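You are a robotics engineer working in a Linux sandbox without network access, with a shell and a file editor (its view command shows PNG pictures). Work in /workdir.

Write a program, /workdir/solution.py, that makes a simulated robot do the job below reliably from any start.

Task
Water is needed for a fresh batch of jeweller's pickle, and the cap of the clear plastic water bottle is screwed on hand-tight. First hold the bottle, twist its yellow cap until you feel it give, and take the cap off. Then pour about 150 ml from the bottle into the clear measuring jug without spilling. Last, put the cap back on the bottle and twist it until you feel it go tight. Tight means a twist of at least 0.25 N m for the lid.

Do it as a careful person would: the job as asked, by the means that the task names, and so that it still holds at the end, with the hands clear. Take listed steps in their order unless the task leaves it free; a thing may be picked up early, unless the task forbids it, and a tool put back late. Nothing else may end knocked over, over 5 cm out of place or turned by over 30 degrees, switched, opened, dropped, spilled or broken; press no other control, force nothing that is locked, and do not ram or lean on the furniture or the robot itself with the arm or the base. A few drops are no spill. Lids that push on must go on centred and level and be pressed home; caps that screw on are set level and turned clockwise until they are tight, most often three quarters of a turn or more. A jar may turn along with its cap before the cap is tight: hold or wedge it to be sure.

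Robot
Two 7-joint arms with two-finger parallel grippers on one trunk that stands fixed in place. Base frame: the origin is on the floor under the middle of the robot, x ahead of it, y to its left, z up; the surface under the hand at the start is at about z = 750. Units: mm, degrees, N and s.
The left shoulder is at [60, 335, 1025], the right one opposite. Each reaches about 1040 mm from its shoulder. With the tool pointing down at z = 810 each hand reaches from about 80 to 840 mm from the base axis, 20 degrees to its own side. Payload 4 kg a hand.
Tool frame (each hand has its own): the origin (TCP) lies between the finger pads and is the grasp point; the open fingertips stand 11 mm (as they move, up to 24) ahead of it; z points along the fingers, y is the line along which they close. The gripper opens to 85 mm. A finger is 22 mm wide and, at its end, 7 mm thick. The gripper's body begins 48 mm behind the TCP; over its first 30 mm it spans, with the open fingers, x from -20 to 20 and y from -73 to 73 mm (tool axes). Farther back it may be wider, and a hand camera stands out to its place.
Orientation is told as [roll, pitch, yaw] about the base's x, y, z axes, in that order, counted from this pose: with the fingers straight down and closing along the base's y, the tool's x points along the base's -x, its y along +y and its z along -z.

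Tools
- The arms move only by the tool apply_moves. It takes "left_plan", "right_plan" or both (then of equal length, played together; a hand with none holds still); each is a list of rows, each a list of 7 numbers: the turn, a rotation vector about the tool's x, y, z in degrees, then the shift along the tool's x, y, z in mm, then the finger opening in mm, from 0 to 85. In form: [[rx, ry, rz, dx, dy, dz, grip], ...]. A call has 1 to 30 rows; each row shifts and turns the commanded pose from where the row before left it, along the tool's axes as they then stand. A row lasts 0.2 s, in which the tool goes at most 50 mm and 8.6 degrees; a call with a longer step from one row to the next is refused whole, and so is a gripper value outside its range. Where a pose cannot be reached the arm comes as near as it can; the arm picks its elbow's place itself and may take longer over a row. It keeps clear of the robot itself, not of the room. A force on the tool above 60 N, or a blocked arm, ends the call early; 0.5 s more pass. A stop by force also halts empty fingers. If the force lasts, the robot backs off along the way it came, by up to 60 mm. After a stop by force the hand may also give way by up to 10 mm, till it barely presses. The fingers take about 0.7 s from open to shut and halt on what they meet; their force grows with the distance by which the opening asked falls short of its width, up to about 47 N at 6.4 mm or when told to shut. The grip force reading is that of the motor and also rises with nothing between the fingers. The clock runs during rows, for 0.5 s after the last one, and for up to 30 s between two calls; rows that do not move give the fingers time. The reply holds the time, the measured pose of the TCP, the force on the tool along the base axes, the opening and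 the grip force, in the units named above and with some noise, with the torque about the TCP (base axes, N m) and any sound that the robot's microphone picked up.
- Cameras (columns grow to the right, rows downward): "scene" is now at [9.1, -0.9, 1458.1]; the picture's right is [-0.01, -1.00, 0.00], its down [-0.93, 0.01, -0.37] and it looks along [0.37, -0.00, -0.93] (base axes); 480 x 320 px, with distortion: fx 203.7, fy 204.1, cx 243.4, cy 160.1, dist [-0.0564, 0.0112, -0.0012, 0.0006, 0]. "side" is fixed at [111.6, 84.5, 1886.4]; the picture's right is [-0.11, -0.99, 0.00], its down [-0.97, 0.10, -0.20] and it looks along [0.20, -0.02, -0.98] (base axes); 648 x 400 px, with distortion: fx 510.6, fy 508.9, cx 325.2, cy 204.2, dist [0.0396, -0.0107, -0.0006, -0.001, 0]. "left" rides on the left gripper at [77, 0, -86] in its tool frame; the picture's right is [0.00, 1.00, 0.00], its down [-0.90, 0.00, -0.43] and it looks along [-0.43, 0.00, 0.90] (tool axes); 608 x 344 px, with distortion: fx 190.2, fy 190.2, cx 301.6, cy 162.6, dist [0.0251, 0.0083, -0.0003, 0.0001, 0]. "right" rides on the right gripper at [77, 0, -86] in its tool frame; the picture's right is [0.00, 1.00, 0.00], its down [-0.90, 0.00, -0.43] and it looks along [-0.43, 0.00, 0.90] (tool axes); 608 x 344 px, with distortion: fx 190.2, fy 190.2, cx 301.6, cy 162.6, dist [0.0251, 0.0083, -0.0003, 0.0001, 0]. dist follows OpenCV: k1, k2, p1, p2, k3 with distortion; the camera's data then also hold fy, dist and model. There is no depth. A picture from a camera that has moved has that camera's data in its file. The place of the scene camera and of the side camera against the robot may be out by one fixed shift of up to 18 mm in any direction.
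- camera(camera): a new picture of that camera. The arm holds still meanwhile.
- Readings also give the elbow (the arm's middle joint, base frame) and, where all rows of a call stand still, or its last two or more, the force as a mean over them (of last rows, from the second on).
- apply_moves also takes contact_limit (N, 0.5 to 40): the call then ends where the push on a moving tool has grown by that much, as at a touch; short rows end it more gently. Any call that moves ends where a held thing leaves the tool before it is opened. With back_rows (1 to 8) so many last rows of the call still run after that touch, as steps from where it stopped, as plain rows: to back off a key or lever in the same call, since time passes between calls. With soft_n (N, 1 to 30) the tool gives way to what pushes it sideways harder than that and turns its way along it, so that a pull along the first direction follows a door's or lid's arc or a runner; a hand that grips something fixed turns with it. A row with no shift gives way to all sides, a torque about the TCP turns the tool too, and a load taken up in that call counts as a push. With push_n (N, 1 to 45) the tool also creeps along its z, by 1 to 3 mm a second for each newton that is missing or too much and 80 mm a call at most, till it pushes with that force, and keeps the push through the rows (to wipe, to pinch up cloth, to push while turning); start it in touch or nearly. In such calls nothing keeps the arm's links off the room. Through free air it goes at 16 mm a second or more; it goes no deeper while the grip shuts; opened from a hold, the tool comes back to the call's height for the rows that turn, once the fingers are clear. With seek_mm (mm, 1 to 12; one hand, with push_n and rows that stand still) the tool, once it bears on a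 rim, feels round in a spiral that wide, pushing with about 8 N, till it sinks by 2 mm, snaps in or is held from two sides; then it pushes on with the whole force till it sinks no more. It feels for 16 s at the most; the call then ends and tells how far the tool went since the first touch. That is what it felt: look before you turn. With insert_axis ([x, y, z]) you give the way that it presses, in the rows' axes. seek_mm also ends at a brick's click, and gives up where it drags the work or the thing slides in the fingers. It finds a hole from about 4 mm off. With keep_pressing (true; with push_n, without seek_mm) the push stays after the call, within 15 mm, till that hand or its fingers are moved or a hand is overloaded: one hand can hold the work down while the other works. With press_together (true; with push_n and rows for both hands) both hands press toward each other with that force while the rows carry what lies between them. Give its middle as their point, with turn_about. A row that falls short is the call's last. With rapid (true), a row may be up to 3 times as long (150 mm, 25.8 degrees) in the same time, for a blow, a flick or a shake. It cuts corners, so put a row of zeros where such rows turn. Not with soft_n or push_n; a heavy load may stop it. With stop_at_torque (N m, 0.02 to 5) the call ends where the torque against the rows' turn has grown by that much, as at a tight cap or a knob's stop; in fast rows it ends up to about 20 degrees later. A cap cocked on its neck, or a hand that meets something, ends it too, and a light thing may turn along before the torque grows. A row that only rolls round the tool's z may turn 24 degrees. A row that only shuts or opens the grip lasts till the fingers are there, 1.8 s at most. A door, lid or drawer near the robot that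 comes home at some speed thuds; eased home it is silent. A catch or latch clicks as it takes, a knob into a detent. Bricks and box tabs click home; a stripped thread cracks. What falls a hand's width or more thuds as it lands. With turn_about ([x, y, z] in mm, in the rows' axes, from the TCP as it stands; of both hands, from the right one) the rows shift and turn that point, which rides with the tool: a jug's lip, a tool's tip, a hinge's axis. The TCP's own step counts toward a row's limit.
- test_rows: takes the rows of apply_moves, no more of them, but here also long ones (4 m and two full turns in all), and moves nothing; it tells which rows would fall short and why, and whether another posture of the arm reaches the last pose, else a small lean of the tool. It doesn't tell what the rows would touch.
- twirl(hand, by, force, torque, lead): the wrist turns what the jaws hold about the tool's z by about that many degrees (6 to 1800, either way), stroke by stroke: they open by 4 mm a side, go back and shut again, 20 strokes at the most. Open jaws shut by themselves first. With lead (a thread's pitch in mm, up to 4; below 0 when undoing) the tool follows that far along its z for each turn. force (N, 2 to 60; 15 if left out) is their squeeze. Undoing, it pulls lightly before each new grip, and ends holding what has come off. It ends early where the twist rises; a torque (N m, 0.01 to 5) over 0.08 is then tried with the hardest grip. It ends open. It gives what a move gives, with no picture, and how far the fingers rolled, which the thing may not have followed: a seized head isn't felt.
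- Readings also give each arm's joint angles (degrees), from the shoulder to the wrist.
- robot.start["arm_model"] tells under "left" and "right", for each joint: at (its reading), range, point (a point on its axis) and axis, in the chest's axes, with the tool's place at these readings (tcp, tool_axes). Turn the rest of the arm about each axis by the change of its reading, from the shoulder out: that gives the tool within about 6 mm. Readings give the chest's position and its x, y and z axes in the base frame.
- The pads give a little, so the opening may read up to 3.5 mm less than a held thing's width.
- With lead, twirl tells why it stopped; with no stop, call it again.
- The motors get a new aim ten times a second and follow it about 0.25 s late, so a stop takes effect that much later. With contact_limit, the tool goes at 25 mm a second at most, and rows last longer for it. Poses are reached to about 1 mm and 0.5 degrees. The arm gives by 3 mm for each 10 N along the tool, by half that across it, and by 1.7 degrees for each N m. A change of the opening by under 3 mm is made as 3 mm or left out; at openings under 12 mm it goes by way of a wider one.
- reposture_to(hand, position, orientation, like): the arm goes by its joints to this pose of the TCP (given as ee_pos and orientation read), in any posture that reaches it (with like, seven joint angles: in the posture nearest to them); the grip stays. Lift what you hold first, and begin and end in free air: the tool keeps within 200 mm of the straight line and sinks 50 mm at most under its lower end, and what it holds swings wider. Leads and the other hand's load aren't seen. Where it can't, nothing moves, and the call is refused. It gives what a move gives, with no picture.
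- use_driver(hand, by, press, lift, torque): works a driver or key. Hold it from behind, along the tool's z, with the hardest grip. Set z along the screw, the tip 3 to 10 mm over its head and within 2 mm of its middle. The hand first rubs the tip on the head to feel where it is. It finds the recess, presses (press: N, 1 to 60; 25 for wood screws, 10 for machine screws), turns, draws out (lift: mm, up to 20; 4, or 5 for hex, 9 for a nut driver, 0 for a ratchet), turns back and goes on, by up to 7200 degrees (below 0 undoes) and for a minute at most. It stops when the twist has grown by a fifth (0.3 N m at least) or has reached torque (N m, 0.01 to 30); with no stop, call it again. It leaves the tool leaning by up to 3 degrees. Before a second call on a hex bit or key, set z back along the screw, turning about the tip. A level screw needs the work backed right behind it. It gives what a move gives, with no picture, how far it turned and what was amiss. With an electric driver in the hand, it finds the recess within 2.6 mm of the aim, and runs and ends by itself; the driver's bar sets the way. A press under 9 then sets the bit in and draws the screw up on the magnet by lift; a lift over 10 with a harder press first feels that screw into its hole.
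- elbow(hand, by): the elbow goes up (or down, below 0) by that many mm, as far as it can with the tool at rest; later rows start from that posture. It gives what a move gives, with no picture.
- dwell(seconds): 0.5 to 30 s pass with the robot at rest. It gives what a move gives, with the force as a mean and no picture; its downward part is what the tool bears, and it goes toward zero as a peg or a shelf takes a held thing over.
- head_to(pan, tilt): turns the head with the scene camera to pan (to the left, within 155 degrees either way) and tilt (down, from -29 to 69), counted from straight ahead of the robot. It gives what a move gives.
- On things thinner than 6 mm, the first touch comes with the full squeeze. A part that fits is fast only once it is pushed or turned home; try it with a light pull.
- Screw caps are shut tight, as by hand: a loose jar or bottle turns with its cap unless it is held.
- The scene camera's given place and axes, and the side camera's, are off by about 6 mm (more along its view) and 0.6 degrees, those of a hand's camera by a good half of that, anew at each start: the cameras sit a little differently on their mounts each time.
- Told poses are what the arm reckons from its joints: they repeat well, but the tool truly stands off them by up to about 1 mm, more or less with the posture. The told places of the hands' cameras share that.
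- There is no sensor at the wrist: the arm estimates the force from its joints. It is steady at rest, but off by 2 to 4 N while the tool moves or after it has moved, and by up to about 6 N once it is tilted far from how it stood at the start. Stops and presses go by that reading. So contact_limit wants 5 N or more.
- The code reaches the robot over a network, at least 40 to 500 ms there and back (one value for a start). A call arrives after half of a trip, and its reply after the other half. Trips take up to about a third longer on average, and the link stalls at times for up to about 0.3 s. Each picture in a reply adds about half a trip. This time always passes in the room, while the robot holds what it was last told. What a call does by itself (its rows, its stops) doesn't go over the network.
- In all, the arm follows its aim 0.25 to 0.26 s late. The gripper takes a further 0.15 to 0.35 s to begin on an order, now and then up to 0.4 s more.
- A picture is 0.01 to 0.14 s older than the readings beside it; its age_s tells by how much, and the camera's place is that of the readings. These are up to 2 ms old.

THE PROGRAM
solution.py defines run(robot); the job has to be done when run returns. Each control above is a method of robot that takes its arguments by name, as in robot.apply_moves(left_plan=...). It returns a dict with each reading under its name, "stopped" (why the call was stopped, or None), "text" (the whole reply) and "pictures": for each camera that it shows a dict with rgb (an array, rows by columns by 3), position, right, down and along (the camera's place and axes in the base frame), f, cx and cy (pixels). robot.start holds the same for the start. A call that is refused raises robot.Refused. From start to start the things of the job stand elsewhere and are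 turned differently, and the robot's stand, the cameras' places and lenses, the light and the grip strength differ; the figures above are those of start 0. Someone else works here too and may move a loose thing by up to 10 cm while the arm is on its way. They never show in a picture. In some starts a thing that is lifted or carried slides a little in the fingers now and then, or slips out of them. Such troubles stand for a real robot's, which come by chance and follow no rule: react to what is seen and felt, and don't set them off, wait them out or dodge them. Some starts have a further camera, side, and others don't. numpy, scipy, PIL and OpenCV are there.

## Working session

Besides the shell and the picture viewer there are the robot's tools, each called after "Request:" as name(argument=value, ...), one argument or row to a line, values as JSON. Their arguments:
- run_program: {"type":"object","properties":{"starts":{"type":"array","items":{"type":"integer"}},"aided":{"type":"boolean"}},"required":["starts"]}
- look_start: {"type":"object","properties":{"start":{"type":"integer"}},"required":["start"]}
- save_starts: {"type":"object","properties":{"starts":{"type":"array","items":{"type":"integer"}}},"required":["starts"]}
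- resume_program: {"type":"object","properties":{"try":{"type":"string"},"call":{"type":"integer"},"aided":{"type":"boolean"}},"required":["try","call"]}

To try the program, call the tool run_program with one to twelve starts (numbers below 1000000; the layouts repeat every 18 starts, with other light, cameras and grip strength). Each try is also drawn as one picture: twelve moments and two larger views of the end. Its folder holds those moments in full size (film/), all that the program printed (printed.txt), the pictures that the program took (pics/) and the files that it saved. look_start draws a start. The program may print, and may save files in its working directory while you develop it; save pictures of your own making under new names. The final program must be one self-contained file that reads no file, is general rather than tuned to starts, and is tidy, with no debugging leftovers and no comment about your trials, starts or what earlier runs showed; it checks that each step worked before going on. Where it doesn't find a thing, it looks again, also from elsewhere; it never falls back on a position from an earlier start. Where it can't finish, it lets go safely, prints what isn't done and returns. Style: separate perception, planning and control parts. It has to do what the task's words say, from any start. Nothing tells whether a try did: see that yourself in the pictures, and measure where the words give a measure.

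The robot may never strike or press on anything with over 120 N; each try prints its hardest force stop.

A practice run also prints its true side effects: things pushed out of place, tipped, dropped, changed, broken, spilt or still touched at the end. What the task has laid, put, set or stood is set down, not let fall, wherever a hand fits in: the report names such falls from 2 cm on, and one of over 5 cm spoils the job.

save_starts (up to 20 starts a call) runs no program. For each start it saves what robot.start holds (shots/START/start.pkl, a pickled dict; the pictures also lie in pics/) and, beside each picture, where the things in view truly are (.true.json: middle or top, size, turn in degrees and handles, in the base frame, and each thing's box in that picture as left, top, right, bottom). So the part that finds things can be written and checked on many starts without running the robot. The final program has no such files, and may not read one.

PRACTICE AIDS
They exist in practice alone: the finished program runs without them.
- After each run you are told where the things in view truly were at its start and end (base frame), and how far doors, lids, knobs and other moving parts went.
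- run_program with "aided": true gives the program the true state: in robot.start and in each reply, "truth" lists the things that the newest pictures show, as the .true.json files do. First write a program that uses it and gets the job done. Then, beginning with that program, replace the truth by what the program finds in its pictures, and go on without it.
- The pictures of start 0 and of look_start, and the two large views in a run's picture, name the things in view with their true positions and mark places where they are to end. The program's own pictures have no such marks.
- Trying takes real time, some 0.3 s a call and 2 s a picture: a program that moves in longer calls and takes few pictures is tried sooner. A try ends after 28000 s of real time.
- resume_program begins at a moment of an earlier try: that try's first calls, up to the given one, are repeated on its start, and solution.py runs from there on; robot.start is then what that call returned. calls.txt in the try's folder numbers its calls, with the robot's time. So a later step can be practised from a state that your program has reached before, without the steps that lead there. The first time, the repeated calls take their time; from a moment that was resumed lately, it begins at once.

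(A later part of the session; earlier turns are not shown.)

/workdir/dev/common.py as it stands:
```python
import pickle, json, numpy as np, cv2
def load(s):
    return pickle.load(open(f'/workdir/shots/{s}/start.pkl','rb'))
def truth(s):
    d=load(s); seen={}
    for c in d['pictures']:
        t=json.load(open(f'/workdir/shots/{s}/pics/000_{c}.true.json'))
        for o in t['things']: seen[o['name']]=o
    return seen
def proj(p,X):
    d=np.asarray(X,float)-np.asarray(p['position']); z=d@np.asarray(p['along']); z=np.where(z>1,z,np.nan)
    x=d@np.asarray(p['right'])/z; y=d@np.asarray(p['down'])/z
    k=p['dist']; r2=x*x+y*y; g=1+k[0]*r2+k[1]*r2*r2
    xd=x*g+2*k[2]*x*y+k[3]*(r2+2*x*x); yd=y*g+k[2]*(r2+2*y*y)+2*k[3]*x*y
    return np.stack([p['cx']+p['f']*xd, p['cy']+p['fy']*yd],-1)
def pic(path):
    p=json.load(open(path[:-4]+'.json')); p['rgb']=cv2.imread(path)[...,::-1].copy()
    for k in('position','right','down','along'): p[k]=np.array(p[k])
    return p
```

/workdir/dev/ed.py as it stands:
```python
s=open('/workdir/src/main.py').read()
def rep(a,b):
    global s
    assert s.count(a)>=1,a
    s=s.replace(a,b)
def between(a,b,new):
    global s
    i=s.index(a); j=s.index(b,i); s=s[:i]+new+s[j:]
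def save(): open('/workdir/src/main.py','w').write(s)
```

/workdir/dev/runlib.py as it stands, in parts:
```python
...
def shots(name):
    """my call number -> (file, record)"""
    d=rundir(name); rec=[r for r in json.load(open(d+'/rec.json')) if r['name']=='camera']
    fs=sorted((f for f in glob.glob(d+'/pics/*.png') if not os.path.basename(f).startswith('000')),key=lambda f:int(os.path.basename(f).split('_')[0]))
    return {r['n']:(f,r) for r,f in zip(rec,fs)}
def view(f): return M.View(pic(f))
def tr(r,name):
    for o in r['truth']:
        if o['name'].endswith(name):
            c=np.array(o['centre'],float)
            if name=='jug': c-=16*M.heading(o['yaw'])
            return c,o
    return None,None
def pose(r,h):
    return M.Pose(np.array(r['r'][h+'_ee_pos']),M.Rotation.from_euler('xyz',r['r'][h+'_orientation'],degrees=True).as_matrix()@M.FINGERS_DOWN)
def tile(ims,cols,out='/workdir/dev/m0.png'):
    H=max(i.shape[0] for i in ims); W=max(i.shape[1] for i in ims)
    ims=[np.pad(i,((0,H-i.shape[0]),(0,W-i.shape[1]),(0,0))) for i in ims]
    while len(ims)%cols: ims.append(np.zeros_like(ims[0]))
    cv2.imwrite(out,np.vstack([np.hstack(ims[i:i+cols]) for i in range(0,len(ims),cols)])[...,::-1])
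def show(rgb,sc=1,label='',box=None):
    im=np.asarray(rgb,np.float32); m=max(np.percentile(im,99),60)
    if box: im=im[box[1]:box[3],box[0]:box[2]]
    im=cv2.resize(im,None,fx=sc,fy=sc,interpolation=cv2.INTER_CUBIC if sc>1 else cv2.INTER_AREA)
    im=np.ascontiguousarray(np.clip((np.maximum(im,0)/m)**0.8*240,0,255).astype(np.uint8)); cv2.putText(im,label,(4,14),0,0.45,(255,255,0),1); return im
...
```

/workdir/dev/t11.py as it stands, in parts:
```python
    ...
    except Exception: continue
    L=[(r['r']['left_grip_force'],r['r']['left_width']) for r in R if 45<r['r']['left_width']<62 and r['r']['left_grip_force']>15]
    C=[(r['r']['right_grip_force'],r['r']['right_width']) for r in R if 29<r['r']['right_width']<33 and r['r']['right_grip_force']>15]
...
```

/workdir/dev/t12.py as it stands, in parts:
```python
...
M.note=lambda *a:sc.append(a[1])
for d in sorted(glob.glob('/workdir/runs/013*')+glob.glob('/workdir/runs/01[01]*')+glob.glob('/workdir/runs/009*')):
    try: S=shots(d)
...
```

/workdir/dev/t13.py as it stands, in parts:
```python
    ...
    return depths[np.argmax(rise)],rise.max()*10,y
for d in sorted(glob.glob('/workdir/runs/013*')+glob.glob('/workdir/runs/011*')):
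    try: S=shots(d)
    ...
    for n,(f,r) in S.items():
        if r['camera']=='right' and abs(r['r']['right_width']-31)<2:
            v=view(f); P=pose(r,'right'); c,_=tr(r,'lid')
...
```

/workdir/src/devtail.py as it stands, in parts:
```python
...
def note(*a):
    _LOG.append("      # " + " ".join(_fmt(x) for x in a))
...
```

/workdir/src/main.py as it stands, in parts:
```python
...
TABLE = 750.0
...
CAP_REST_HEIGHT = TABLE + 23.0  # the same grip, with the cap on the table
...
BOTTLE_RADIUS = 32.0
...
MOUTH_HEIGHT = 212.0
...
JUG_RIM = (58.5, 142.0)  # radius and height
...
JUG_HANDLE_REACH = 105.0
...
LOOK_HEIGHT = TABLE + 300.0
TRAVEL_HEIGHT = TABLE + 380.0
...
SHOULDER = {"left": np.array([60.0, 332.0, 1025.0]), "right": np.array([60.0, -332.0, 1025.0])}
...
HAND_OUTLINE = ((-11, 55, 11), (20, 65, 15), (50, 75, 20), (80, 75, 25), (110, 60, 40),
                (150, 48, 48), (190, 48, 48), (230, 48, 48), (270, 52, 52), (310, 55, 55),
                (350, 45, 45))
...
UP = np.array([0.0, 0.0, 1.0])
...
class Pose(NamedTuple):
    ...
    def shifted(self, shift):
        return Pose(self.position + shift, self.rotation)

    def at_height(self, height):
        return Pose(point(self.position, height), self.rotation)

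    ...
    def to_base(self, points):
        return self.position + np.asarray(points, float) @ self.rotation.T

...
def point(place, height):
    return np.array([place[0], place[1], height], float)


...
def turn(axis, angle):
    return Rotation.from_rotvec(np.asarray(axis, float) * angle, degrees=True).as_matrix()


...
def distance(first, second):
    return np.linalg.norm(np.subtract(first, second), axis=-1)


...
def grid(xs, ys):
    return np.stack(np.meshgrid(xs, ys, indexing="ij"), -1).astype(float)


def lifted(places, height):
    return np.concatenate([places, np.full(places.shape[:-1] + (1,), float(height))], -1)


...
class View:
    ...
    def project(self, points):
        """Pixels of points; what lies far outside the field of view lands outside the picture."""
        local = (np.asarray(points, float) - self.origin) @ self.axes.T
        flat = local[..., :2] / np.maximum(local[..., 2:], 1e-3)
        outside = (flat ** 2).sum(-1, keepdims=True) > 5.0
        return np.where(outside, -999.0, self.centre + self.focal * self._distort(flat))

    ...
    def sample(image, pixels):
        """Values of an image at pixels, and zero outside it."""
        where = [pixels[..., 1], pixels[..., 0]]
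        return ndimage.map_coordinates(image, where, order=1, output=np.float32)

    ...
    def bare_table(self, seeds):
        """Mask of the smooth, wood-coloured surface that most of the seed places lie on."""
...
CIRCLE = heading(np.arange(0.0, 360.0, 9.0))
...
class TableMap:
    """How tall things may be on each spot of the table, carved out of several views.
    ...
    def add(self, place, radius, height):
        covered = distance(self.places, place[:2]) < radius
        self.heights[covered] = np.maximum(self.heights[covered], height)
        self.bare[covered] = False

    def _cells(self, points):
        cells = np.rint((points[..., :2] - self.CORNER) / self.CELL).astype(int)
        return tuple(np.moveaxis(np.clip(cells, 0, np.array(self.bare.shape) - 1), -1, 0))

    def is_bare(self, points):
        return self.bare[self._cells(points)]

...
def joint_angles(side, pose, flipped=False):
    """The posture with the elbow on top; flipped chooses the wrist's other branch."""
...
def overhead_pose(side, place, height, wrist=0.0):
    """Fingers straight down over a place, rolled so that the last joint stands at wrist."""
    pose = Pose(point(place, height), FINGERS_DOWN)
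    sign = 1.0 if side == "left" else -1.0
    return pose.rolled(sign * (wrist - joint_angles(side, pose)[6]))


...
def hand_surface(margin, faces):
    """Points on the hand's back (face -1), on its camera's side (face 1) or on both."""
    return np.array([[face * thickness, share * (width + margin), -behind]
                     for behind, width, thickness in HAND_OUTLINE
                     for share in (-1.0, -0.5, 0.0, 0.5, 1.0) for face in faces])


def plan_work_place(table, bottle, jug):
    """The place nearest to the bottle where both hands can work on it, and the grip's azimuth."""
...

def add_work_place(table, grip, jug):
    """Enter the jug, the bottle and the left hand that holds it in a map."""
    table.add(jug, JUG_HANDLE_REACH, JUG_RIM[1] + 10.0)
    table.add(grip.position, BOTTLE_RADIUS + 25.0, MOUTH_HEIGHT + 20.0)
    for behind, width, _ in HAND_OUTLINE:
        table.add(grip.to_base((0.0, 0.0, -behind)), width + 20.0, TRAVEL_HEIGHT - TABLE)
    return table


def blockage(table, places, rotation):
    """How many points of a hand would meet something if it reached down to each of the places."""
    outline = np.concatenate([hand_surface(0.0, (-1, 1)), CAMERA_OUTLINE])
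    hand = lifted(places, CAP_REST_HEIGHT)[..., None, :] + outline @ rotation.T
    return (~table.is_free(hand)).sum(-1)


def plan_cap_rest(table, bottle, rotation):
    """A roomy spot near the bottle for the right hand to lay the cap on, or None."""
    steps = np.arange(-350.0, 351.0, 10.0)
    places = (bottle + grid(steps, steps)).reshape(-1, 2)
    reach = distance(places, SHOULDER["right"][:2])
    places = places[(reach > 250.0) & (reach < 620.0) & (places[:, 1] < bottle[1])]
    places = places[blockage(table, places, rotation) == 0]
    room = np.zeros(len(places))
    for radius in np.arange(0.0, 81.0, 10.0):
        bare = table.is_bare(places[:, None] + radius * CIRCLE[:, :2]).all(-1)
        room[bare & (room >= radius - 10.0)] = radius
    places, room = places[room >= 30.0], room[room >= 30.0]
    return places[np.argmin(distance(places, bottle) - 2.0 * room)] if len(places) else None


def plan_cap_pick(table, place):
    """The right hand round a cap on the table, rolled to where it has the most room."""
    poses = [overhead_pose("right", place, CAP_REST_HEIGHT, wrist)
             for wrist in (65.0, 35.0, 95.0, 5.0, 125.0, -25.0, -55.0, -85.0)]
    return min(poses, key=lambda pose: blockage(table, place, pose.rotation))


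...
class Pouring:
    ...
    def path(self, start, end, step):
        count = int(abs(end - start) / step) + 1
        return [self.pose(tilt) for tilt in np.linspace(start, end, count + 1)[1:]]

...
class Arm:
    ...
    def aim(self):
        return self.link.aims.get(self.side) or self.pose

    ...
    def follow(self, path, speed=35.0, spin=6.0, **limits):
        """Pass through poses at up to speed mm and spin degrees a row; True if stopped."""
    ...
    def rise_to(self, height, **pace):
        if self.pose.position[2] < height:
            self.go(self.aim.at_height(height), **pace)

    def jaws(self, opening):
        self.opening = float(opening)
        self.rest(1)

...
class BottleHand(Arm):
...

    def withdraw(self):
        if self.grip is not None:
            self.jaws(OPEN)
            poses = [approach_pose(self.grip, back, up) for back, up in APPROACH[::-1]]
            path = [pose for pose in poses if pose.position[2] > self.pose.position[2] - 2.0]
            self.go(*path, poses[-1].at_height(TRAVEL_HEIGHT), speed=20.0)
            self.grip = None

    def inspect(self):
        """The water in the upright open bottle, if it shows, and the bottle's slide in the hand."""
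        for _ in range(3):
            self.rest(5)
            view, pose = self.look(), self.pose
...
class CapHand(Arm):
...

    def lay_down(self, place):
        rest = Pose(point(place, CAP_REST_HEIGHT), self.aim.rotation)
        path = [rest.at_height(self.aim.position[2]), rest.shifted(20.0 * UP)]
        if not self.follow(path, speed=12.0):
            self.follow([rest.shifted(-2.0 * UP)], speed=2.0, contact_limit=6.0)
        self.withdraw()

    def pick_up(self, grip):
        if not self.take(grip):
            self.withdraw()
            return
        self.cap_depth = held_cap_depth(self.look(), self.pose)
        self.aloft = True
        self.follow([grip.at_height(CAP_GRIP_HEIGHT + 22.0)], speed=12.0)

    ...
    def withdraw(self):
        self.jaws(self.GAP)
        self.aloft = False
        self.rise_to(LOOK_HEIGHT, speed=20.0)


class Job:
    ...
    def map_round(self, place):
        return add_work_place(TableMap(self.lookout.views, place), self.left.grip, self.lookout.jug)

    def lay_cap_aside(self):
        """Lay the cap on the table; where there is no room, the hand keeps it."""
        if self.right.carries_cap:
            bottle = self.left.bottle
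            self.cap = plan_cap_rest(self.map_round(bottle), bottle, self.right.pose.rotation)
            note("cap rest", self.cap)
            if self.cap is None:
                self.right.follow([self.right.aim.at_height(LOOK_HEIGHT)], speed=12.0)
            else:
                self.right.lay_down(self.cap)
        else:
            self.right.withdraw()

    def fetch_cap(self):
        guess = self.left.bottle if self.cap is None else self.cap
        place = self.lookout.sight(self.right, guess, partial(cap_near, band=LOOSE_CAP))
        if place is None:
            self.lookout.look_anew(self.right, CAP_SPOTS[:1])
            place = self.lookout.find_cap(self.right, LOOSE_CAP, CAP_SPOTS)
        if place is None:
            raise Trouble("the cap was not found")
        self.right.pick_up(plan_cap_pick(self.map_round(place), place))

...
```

```bash
cd /workdir/dev; sed -i 's/s.thread+=r\[2\]; s.tq=max(0,s.thread-(100 if s.ev.get(.cocked.) and s.vol<350 else 270))\*.08/s.thread+=r[2]; s.tq=(r[2]>.1)*max(0,s.thread-(100 if s.ev.get("cocked") and s.vol<350 else 270))*.08/' mock.py; python3 mock.py cocked; cat > t14.py <<'E'
from runlib import *
import time
M.note=lambda *a:None
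ims=[]; done=set()
for d in sorted(glob.glob('/workdir/runs/013*')+glob.glob('/workdir/runs/01[01]*')+glob.glob('/workdir/runs/009*'))[::-1]:
    k=int(d.split('start')[1])%18
    if k in done: continue
    try: S=shots(d)
    except Exception: continue
    views=[view(f) for f in glob.glob(d+'/pics/000_*.png')]; grip=None
    for n,(f,r) in S.items():
        if abs(r['r']['right_width']-31)<2: break
        views.append(view(f))
        if tr(r,'jug')[0] is not None: jug=tr(r,'jug')[0][:2]
        if 55<r['r']['left_width']<62 and r['r']['left_ee_pos'][2]<870: grip=pose(r,'left')
    if grip is None: continue
    done.add(k); t=time.time(); b=grip.position[:2]
    T=M.add_work_place(M.TableMap(views,b),grip,jug); R=M.overhead_pose('right',b,900,65).rotation
    p=M.plan_cap_rest(T,b,R); 
    o=None
    if p is not None:
        T2=M.add_work_place(M.TableMap(views,p),grip,jug); g=M.plan_cap_pick(T2,p); o=(M.joint_angles('right',g).round(),M.blockage(T2,p,g.rotation))
    print(k,b.round(),jug.round(),p,None if p is None else M.distance(p,b).round(),o,'%.1fs'%(time.time()-t))
    im=np.dstack([np.clip(255-T.heights*1.1,0,255)]*3).astype(np.uint8); im[T.bare]=(200,255,200); im=np.ascontiguousarray(im)
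    c=lambda q:tuple(int(v) for v in ((np.asarray(q)[:2]-T.CORNER)/5)[::-1])
    if p is not None:
        cv2.circle(im,c(p),3,(255,150,0),-1)
        for q in M.point(p,0)+np.concatenate([M.hand_surface(0,(-1,1)),M.CAMERA_OUTLINE])@R.T: im[c(q)[::-1]]=(255,0,0)
    cv2.circle(im,c(b),6,(0,0,255),1); cv2.circle(im,c(jug),12,(0,0,255),1)
    im=np.ascontiguousarray(im[30:150,40:260][::-1,::-1]); im=cv2.resize(im,None,fx=1.6,fy=1.6); cv2.putText(im,str(k),(4,14),0,.5,(255,255,0),1); ims.append(im)
tile(ims,4)
E
python3 t14.py
```

```text
{'cocked': 1} calls 171 jug 150 spilt 0 cap on 280 foot [300. 150. 750.] hands [(1130, 85), (1080, 46)] unfired []
9 [354. 209.] [ 248. -349.] [313.8  49.1] 165.0 (array([ 56.,  41.,   0., 104.,  -0.,  35.,  65.]), np.int64(0)) 1.9s
8 [266. 252.] [ 367. -312.] [265.5  82.1] 170.0 (array([ 64.,  42.,   0., 103.,  -0.,  35.,  65.]), np.int64(0)) 1.9s
4 [216. 186.] [251. -42.] [ 435.9 -144.4] 397.0 (array([ 27.,  39.,   0., 111.,  -0.,  30.,  65.]), np.int64(0)) 1.5s
11 [413. 112.] [ 367. -294.] [313.4 -17.7] 164.0 (array([ 51.,  37.,   0., 114.,  -0.,  28.,  65.]), np.int64(0)) 1.8s
10 [280. 186.] [ 273. -408.] [280.5  15.5] 170.0 (array([ 58.,  38.,   0., 113.,  -0.,  29.,  95.]), np.int64(0)) 1.4s
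6 [263. 252.] [ 337. -150.] [262.9  82. ] 170.0 (array([ 64.,  42.,   0., 103.,  -0.,  35.,  65.]), np.int64(0)) 1.7s
15 [252. 149.] [ 266. -106.] [132.   28.9] 170.0 (array([ 79.,  35.,   0., 121.,  -0.,  24.,  65.]), np.int64(0)) 1.6s
3 [274.  77.] [ 308. -180.] [424.1 -23.2] 180.0 (array([ 40.,  43.,   0., 100.,  -0.,  37.,  65.]), np.int64(0)) 1.3s
1 [297. 108.] [ 345. -220.] [256.6 -51.8] 165.0 (array([ 55.,  33.,   0., 126.,  -0.,  21.,  65.]), np.int64(0)) 1.7s
16 [395. 190.] [ 521. -262.] [485.2  30.1] 184.0 (array([40., 51.,  0., 81., -0., 48., 35.]), np.int64(0)) 1.6s
12 [265.  90.] [ 342. -282.] [265.4 -80.3] 170.0 (array([ 51.,  32.,   0., 129.,  -0.,  19.,  95.]), np.int64(0)) 1.4s
14 [361. 210.] [350. -28.] None None None 0.8s
13 [399.  84.] [375. -94.] [ 308.7 -266.2] 361.0 (array([ 15.,  29.,   0., 141.,  -0.,  10.,   5.]), np.int64(0)) 1.3s
7 [292. 210.] [ 270. -256.] [291.7  39.6] 170.0 (array([ 58.,  40.,   0., 108.,  -0.,  32.,  95.]), np.int64(0)) 1.4s
5 [294.  77.] [ 262. -289.] [284.  -93.1] 170.0 (array([ 47.,  32.,   0., 129.,  -0.,  19.,  95.]), np.int64(0)) 1.4s
2 [286. -16.] [ 323. -331.] [ 406.2 -166.2] 192.0 (array([ 26.,  36.,   0., 118.,  -0.,  26.,  65.]), np.int64(0)) 1.3s
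0 [392. 188.] [ 385. -220.] [482.1  27.8] 184.0 (array([40., 50.,  0., 82., -0., 48., 35.]), np.int64(0)) 1.6s
```

View /workdir/dev/m0.png

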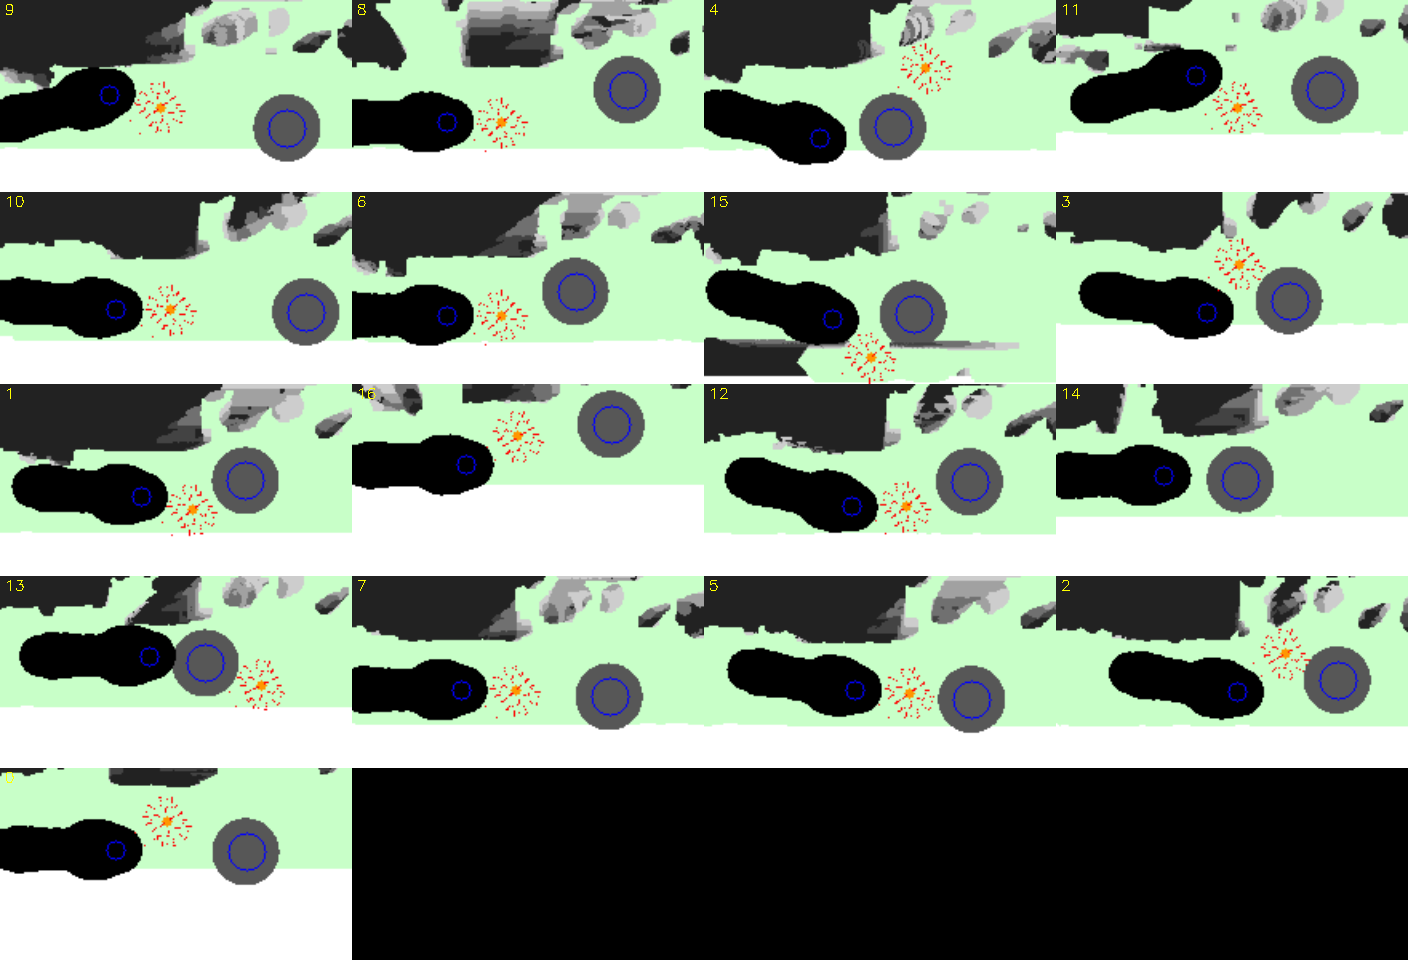

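```bash
cd /workdir/dev; cat > t15.py <<'E'
from runlib import *
M.note=lambda *a:None
d='/workdir/runs/010_start15'; S=shots(d)
fs=sorted(glob.glob(d+'/pics/000_*.png'))+[f for n,(f,r) in S.items()][:8]
b=np.array([252,149.]); pl=M.TableMap.CORNER+5*M.grid(np.arange(180),np.arange(310)); seeds=pl[M.distance(pl,b)<170]
ims=[]
for f in fs:
    v=view(f); m=v.bare_table(seeds); im=show(v.rgb,1,os.path.basename(f)+' x=%.0f'%v.origin[0]); im[m>0]=(im[m>0]*.6+np.array([0,100,0])).astype(np.uint8); ims.append(cv2.resize(im,None,fx=.6,fy=.6,interpolation=cv2.INTER_AREA))
tile(ims,4)
E
python3 t15.py
```

```text
(no output)
```

View /workdir/dev/m0.png

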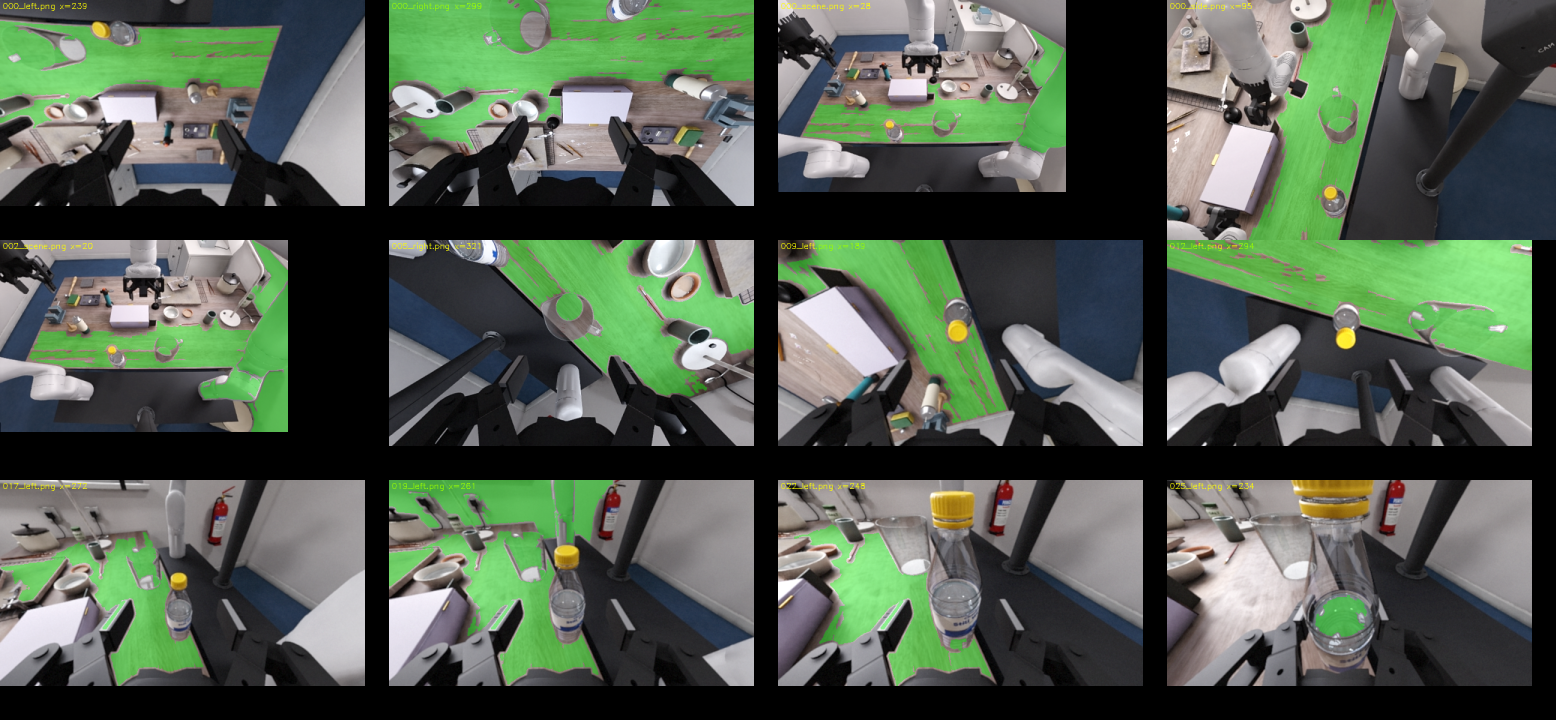

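```bash
cd /workdir/src && cat > /tmp/e.py <<'E'
from ed import *
between('def add_work_place(','def blockage(','''def add_work_place(table, grip, jug):
    """Enter the jug, the bottle and the left hand that holds it in a map."""
    table.add(jug, JUG_HANDLE_REACH, JUG_RIM[1] + 10.0)
    for behind, width, _ in HAND_OUTLINE:
        height = MOUTH_HEIGHT + 20.0 if behind < 50 else TRAVEL_HEIGHT - TABLE
        table.add(grip.to_base((0.0, 0.0, -behind)), width + 10.0, height)
    return table


''')
between('def plan_cap_rest(','def plan_cap_pick(','''def plan_cap_rest(table, bottle, rotation):
    """The right hand's pose for laying the cap on a roomy spot near the bottle, or None."""
    steps = np.arange(-300.0, 301.0, 10.0)
    places = (bottle + grid(steps, steps)).reshape(-1, 2)
    reach = distance(places, SHOULDER["right"][:2])
    places = places[(reach > 300.0) & (reach < 620.0) & (places[:, 1] < bottle[1])]
    radii = np.arange(0.0, 81.0, 10.0)
    bare = table.is_bare(places[:, None, None] + radii[:, None, None] * CIRCLE[:, :2]).all(-1)
    room = 10.0 * np.cumprod(bare, -1).sum(-1) - 10.0
    options = []
    for roll in (0.0, 45.0, -45.0, 90.0, 135.0):
        rolled = rotation @ turn(UP, roll)
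        good = (room >= 30.0) & (blockage(table, places, rolled) == 0)
        cost = distance(places, bottle) - 2.0 * room + 0.2 * abs(roll)
        options += [(value, Pose(point(place, CAP_REST_HEIGHT), rolled))
                    for value, place in zip(cost[good], places[good])]
    return min(options, key=lambda option: option[0])[1] if options else None


''')
between('    def lay_down(self, place):','    def pick_up(','''    def lay_down(self, rest):
        """Lay the cap on the table; where no table is felt, the hand keeps it."""
        path = [rest.at_height(self.aim.position[2]), rest.shifted(20.0 * UP)]
        if not self.follow(path, speed=12.0) and self.lower_to(rest):
            self.withdraw()
        self.clear_off()

''')
rep('''    def withdraw(self):
        self.jaws(self.GAP)
        self.aloft = False
        self.rise_to(LOOK_HEIGHT, speed=20.0)
''','''    def withdraw(self):
        self.jaws(self.GAP)
        self.aloft = False
        self.rise_to(LOOK_HEIGHT, speed=20.0)

    def clear_off(self):
        """Rise clear of everything, with open fingers unless they carry the cap."""
        if self.carries_cap:
            self.follow([self.aim.at_height(LOOK_HEIGHT)], speed=12.0)
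        elif self.opening != self.GAP or self.pose.position[2] < LOOK_HEIGHT - 5.0:
            self.withdraw()
''')
rep('''    def jaws(self, opening):''','''    def lower_to(self, pose):
        """Lower what the hand holds to where it should stand; True if it was felt to land."""
        self.follow([pose.shifted(-8.0 * UP)], speed=2.0, contact_limit=6.0)
        return self.pose.position[2] > pose.position[2] - 5.0

    def jaws(self, opening):''')
between('    def lay_cap_aside(self):','    def fetch_cap(self):','''    def lay_cap_aside(self):
        """Lay the cap on the table; where there is no room, the hand keeps it."""
        if self.right.carries_cap:
            bottle = self.left.bottle
            rest = plan_cap_rest(self.map_round(bottle), bottle, self.right.pose.rotation)
            note("cap rest", rest and rest.position)
            if rest is not None:
                self.cap = rest.position[:2]
                self.right.lay_down(rest)
        self.right.clear_off()

''')
save()
E
PYTHONPATH=../dev python3 /tmp/e.py; cd ../dev; python3 - <<'E'
s=open('t14.py').read()
s=s.replace("        views.append(view(f))\n","        if r['camera']=='scene' or pose(r,r['camera']).rotation[2,2]<-.9: views.append(view(f))\n")
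s=s.replace("p=M.plan_cap_rest(T,b,R); ","p=M.plan_cap_rest(T,b,R); R=p and p.rotation; q7=p and M.joint_angles('right',p)[6].round(); p=p and p.position[:2]")
s=s.replace("o=(M.joint_angles('right',g).round(),","o=(q7,M.joint_angles('right',g).round(),")
open('t14.py','w').write(s)
E
python3 t14.py
```

```text
9 [354. 209.] [ 248. -349.] [273.8  79.1] 153.0 (np.float64(64.0), array([ 63.,  42.,   0., 103.,  -0.,  36.,  65.]), np.int64(0)) 1.4s
8 [266. 252.] [ 367. -312.] [265.5  92.1] 160.0 (np.float64(71.0), array([ 64.,  43.,   0., 101.,  -0.,  36.,  65.]), np.int64(0)) 1.5s
4 [216. 186.] [251. -42.] [345.9 115.6] 148.0 (np.float64(36.0), array([57., 48.,  0., 88., -0., 44., 35.]), np.int64(0)) 1.2s
11 [413. 112.] [ 367. -294.] [333.4 -17.7] 153.0 (np.float64(68.0), array([ 49.,  38.,   0., 112.,  -0.,  30.,  65.]), np.int64(0)) 1.4s
10 [280. 186.] [ 273. -408.] [280.5  25.5] 160.0 (np.float64(74.0), array([ 58.,  39.,   0., 111.,  -0.,  30.,  95.]), np.int64(0)) 1.1s
6 [263. 252.] [ 337. -150.] [262.9  92. ] 160.0 (np.float64(71.0), array([ 64.,  42.,   0., 101.,  -0.,  36.,  65.]), np.int64(0)) 1.2s
15 [252. 149.] [ 266. -106.] [362.   48.9] 149.0 (np.float64(37.0), array([52., 44.,  0., 98., -0., 38., 35.]), np.int64(0)) 1.2s
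3 [274.  77.] [ 308. -180.] [394.1 -13.2] 150.0 (np.float64(39.0), array([ 44.,  42.,   0., 103.,  -0.,  35.,  35.]), np.int64(0)) 0.9s
1 [297. 108.] [ 345. -220.] [286.6 -41.8] 150.0 (np.float64(75.0), array([ 52.,  35.,   0., 121.,  -0.,  24., 125.]), np.int64(0)) 1.2s
16 [395. 190.] [ 521. -262.] [435.2  40.1] 155.0 (np.float64(123.0), array([45., 48.,  0., 89., -0., 44.,  5.]), np.int64(0)) 1.2s
12 [265.  90.] [ 342. -282.] [265.4 -70.3] 160.0 (np.float64(77.0), array([ 52.,  33.,   0., 128.,  -0.,  19.,  95.]), np.int64(0)) 1.0s
14 [361. 210.] [350. -28.] None None None 0.7s
13 [399.  84.] [375. -94.] [268.7  33.8] 139.0 (np.float64(101.0), array([ 60.,  39.,   0., 111.,  -0.,  30.,  95.]), np.int64(1)) 1.0s
7 [292. 210.] [ 270. -256.] [291.7  49.6] 160.0 (np.float64(73.0), array([ 59.,  41.,   0., 106.,  -0.,  33.,  65.]), np.int64(0)) 1.1s
5 [294.  77.] [ 262. -289.] [284.  -83.1] 160.0 (np.float64(77.0), array([ 48.,  33.,   0., 127.,  -0.,  20.,  95.]), np.int64(0)) 1.0s
2 [286. -16.] [ 323. -331.] [ 396.2 -126.2] 156.0 (np.float64(43.0), array([ 31.,  37.,   0., 116.,  -0.,  27.,  65.]), np.int64(0)) 1.1s
0 [392. 188.] [ 385. -220.] [502.1  77.8] 156.0 (np.float64(35.0), array([43., 55.,  0., 70., -0., 55., 35.]), np.int64(0)) 1.4s
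```

View /workdir/dev/m0.png

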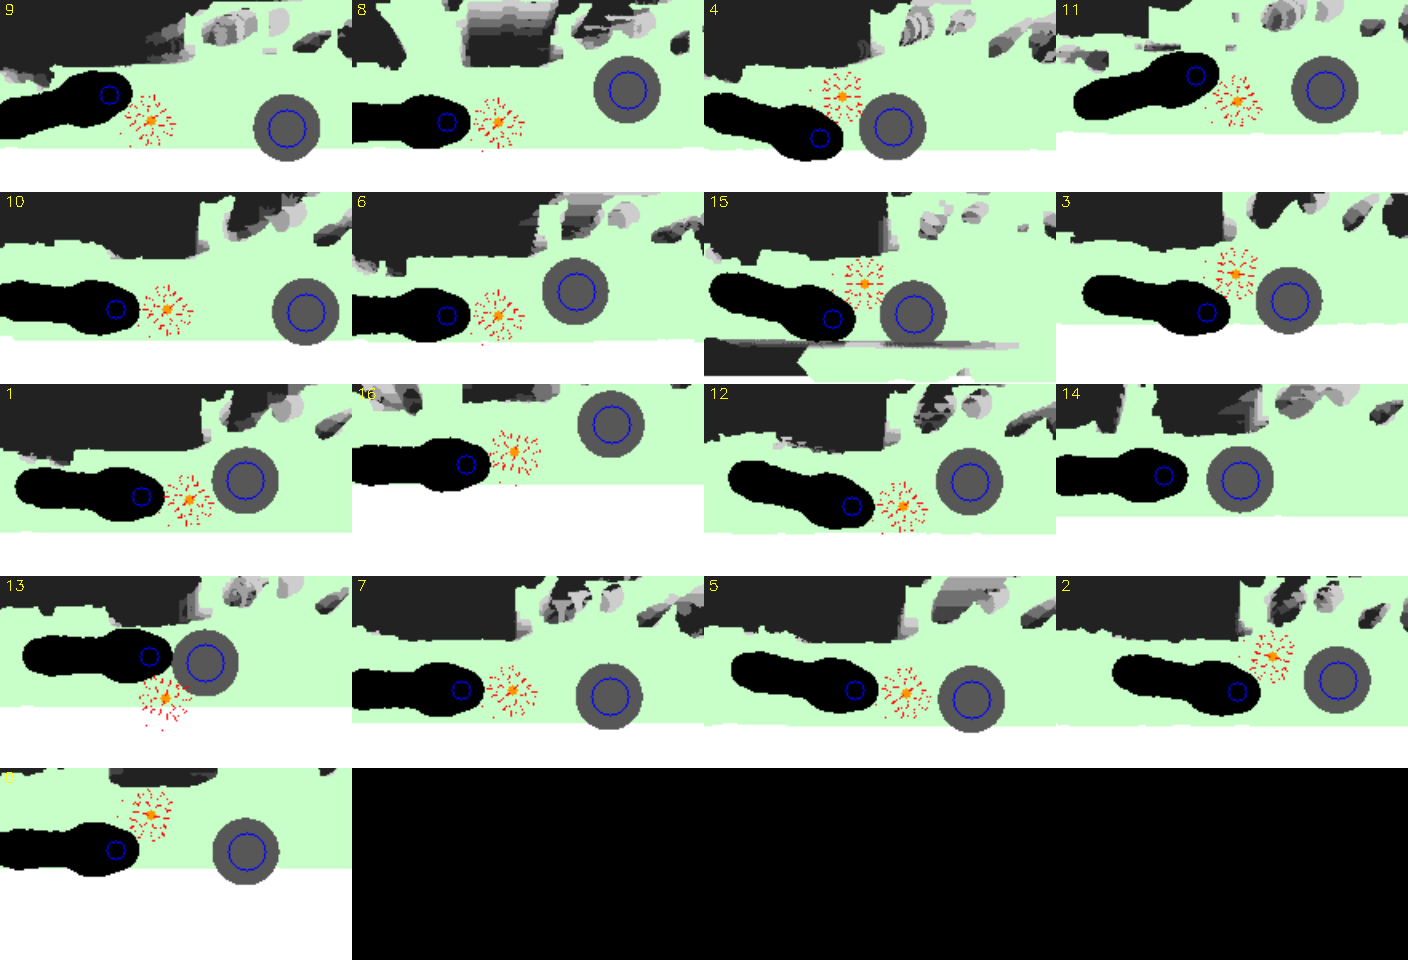

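```bash
cd /workdir/dev; cat > t15.py <<'E'
from runlib import *
M.note=lambda *a:None
pl=M.TableMap.CORNER+5*M.grid(np.arange(180),np.arange(310)); ims=[]
for d in sorted(glob.glob('/workdir/runs/013*')+glob.glob('/workdir/runs/01[01]*')+glob.glob('/workdir/runs/009*')):
    try: S=shots(d)
    except Exception: continue
    fs=sorted(glob.glob(d+'/pics/000_*.png')); b=None
    for n,(f,r) in S.items():
        if abs(r['r']['right_width']-31)<2: break
        if r['camera']=='scene' or pose(r,r['camera']).rotation[2,2]<-.9: fs.append(f)
        if tr(r,'bottle')[0] is not None: b=tr(r,'bottle')[0][:2]
    seeds=pl[M.distance(pl,b)<170]; front=(pl[...,0]<140)&(abs(pl[...,1])<500)
    for f in fs:
        v=view(f); m=v.bare_table(seeds); k=(v.sample(m,v.project(M.lifted(pl[front],750)))>.5).mean()
        if k>0.03:
            print(d[-11:],os.path.basename(f),round(k,2))
            im=show(v.rgb,1,d[-8:]+os.path.basename(f)); im[m>0]=(im[m>0]*.6+np.array([0,100,0])).astype(np.uint8); ims.append(cv2.resize(im,None,fx=.6,fy=.6,interpolation=cv2.INTER_AREA))
tile(ims[:12],4)
E
python3 t15.py
```

```text
/009_start0 000_scene.png 0.07
010_start15 002_scene.png 0.07
011_start10 000_scene.png 0.07
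011_start10 002_scene.png 0.07
011_start12 000_side.png 0.05
011_start12 002_scene.png 0.08
011_start16 000_side.png 0.09
011_start17 000_scene.png 0.08
011_start17 002_scene.png 0.08
011_start33 000_scene.png 0.07
011_start33 002_scene.png 0.08
011_start33 005_right.png 0.09
011_start33 045_right.png 0.22
013_start10 000_scene.png 0.07
013_start10 002_scene.png 0.07
```

View /workdir/dev/m0.png

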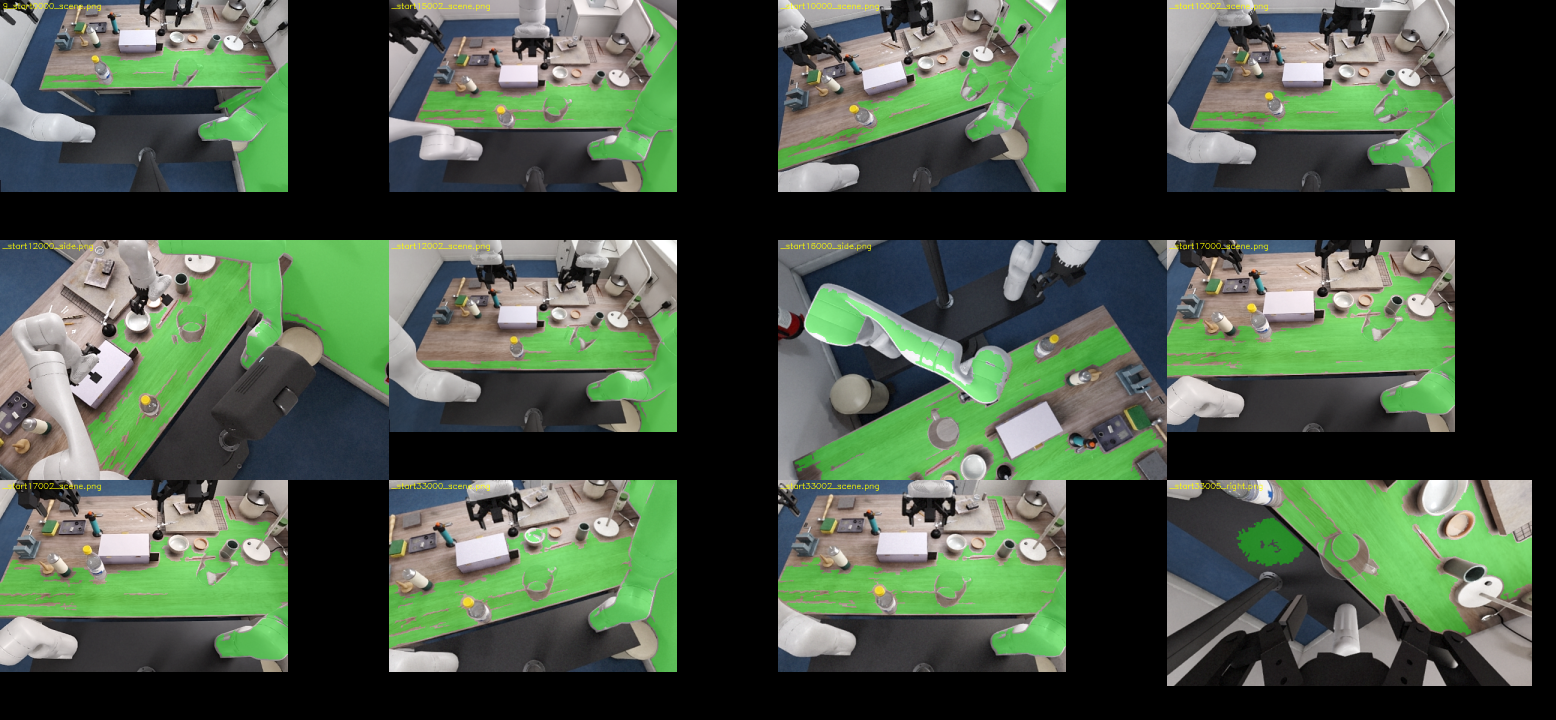

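```bash
cd /workdir/src && cat > /tmp/e.py <<'E'
from ed import *
between('''        self.heights[distance(self.places, place) < BOTTLE_RADIUS + 25.0] = 0.0''','    def add(self, place','''        edge = self._front_edge(place)
        self.heights[distance(self.places, place) < BOTTLE_RADIUS + 25.0] = 0.0
        self.bare = ndimage.binary_closing(self.heights == 0.0, np.ones((4, 4)))
        self.bare[:edge] = False
        self.heights[self.bare] = 0.0
        self._clear_front(edge)

    def _front_edge(self, place):
        """The row at which the table ends, on the way from a place toward the robot."""
        row, column = self._cells(np.asarray(place))
        shares = (self.heights[:row + 1, max(column - 70, 0):column + 30] == 0.0).mean(-1)
        inside = np.flatnonzero(shares >= 0.7 * shares.max())[-1]
        return np.flatnonzero(np.append(True, shares[:inside] < 0.4 * shares.max()))[-1]

    def _clear_front(self, edge):
        """Nothing stands before the table's front edge, nor beside its front strip."""
        on_table = np.flatnonzero(self.bare.sum(0) > 15)
        if len(on_table):
            self.heights[:edge + 4] = 0.0
            self.heights[:edge + 30, on_table[-1] - 3:] = 0.0

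''')
save()
E
PYTHONPATH=../dev python3 /tmp/e.py; cd ../dev; cat > t16.py <<'E'
from runlib import *
M.note=lambda *a:None
for d in sorted(glob.glob('/workdir/runs/013*')+glob.glob('/workdir/runs/01[01]*')+glob.glob('/workdir/runs/009*')):
    try: S=shots(d)
    except Exception: continue
    views=[view(f) for f in glob.glob(d+'/pics/000_*.png')]; b=jug=None; grip=None; v0=None
    for n,(f,r) in S.items():
        if abs(r['r']['right_width']-31)<2: break
        if r['camera']=='scene' or pose(r,r['camera']).rotation[2,2]<-.9: views.append(view(f))
        if b is None and tr(r,'bottle')[0] is not None: b=tr(r,'bottle')[0][:2]
        if tr(r,'jug')[0] is not None: jug=tr(r,'jug')[0][:2]
        if 55<r['r']['left_width']<62 and r['r']['left_ee_pos'][2]<870: grip=pose(r,'left')
    T=M.TableMap(views[:9],b); e=lambda T:T.places[T.bare.any(1).argmax(),0,0]
    w=M.plan_work_place(T,b,jug); o=''
    if grip is not None:
        T2=M.TableMap(views,grip.position[:2]); e2=e(T2); p=M.plan_cap_rest(M.add_work_place(T2,grip,jug),grip.position[:2],M.overhead_pose('right',grip.position,900,65).rotation); o=(e2,p and p.position[:2].round())
    print(d[-11:],b,'edge',e(T),w and ((w[0]-b).round(),w[1]),*o)
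E
python3 t16.py | sed 's/np.float64//g; s/array//g'
```

```text
Traceback (most recent call last):
  File "/workdir/dev/t16.py", line 13, in <module>
    T=M.TableMap(views[:9],b); e=lambda T:T.places[T.bare.any(1).argmax(),0,0]
  File "/workdir/src/main.py", line 465, in __init__
    edge = self._front_edge(place)
  File "/workdir/src/main.py", line 474, in _front_edge
    row, column = self._cells(np.asarray(place))
                  ~~~~~~~~~~~^^^^^^^^^^^^^^^^^^^
  File "/workdir/src/main.py", line 493, in _cells
    return tuple(np.moveaxis(np.clip(cells, 0, np.array(self.bare.shape) - 1), -1, 0))
                                                        ^^^^^^^^^
AttributeError: 'TableMap' object has no attribute 'bare'
```

```bash
cd /workdir/dev; sed -i 's/np.array(self.bare.shape) - 1/np.array(self.heights.shape) - 1/' ../src/main.py; python3 t16.py | sed 's/np.float64//g; s/array//g'
```

```text
/009_start0 [392. 246.] edge 335.0 (([  0., -60.]), (-90.0)) 335.0 [502.  78.]
/009_start1 [216. 108.] edge 190.0 (([110.,   0.]), (-90.0)) 185.0 [266. -52.]
/009_start2 [286. -17.] edge 180.0 (([0., 0.]), (-100.0)) 180.0 [ 396. -126.]
/009_start4 [215. 186.] edge 180.0 (([0., 0.]), (-105.0))
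/009_start5 [294.  76.] edge 180.0 (([0., 0.]), (-100.0)) 180.0 [284. -83.]
/009_start6 [263. 261.] edge 185.0 (([  0., -10.]), (-90.0))
/009_start7 [292. 209.] edge 185.0 (([0., 0.]), (-90.0)) 185.0 [292.  50.]
/009_start8 [265. 263.] edge 185.0 (([  0., -10.]), (-90.0))
010_start13 [398.  84.] edge 230.0 (([0., 0.]), (-90.0)) 230.0 [269.  34.]
010_start14 [421. 310.] edge 230.0 (([ -60., -100.]), (-90.0)) 230.0 None
010_start15 [212. 148.] edge 185.0 (([0., 0.]), (-110.0)) 185.0 [343.  68.]
/010_start4 [215. 186.] edge 180.0 (([0., 0.]), (-105.0)) 180.0 [346. 116.]
/010_start6 [263. 261.] edge 185.0 (([  0., -10.]), (-90.0)) 185.0 [263.  91.]
011_start10 [281. 185.] edge 185.0 (([0., 0.]), (-90.0)) 185.0 [280.  25.]
011_start11 [433. 112.] edge 230.0 (([-20.,   0.]), (-80.0)) 230.0 [373. -37.]
011_start12 [266.  90.] edge 185.0 (([0., 0.]), (-105.0)) 185.0 [265. -70.]
011_start16 [396. 290.] edge 335.0 (([ -10., -100.]), (-90.0)) 335.0 [435.  40.]
011_start17 [392. 223.] edge 185.0 (([-20., -30.]), (-75.0))
011_start19 [216. 108.] edge 185.0 (([90.,  0.]), (-95.0)) 185.0 [287. -42.]
011_start22 [215. 186.] edge 185.0 (([0., 0.]), (-105.0)) 185.0 [355. 116.]
/011_start3 [274.  76.] edge 235.0 (([0., 0.]), (-100.0)) 235.0 [394. -13.]
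011_start33 [212. 148.] edge 185.0 (([0., 0.]), (-110.0)) 185.0 [362.  49.]
011_start42 [263. 261.] edge 180.0 (([  0., -10.]), (-90.0)) 180.0 [263.  92.]
/011_start8 [265. 263.] edge 185.0 (([  0., -10.]), (-90.0))
/011_start9 [384. 240.] edge 185.0 (([-20., -40.]), (-75.0))
013_start10 [281. 185.] edge 185.0 (([0., 0.]), (-90.0)) 185.0 [280.  26.]
013_start11 [433. 112.] edge 230.0 (([-30., -10.]), (-80.0)) 230.0 [333. -18.]
013_start22 [215. 186.] edge 185.0 (([0., 0.]), (-105.0)) 185.0 [356. 116.]
/013_start4 [215. 186.] edge 180.0 (([0., 0.]), (-105.0)) 180.0 [346. 116.]
/013_start8 [265. 263.] edge 185.0 (([  0., -10.]), (-90.0)) 185.0 [266.  92.]
/013_start9 [384. 240.] edge 185.0 (([-30., -30.]), (-75.0)) 185.0 [274.  79.]
```

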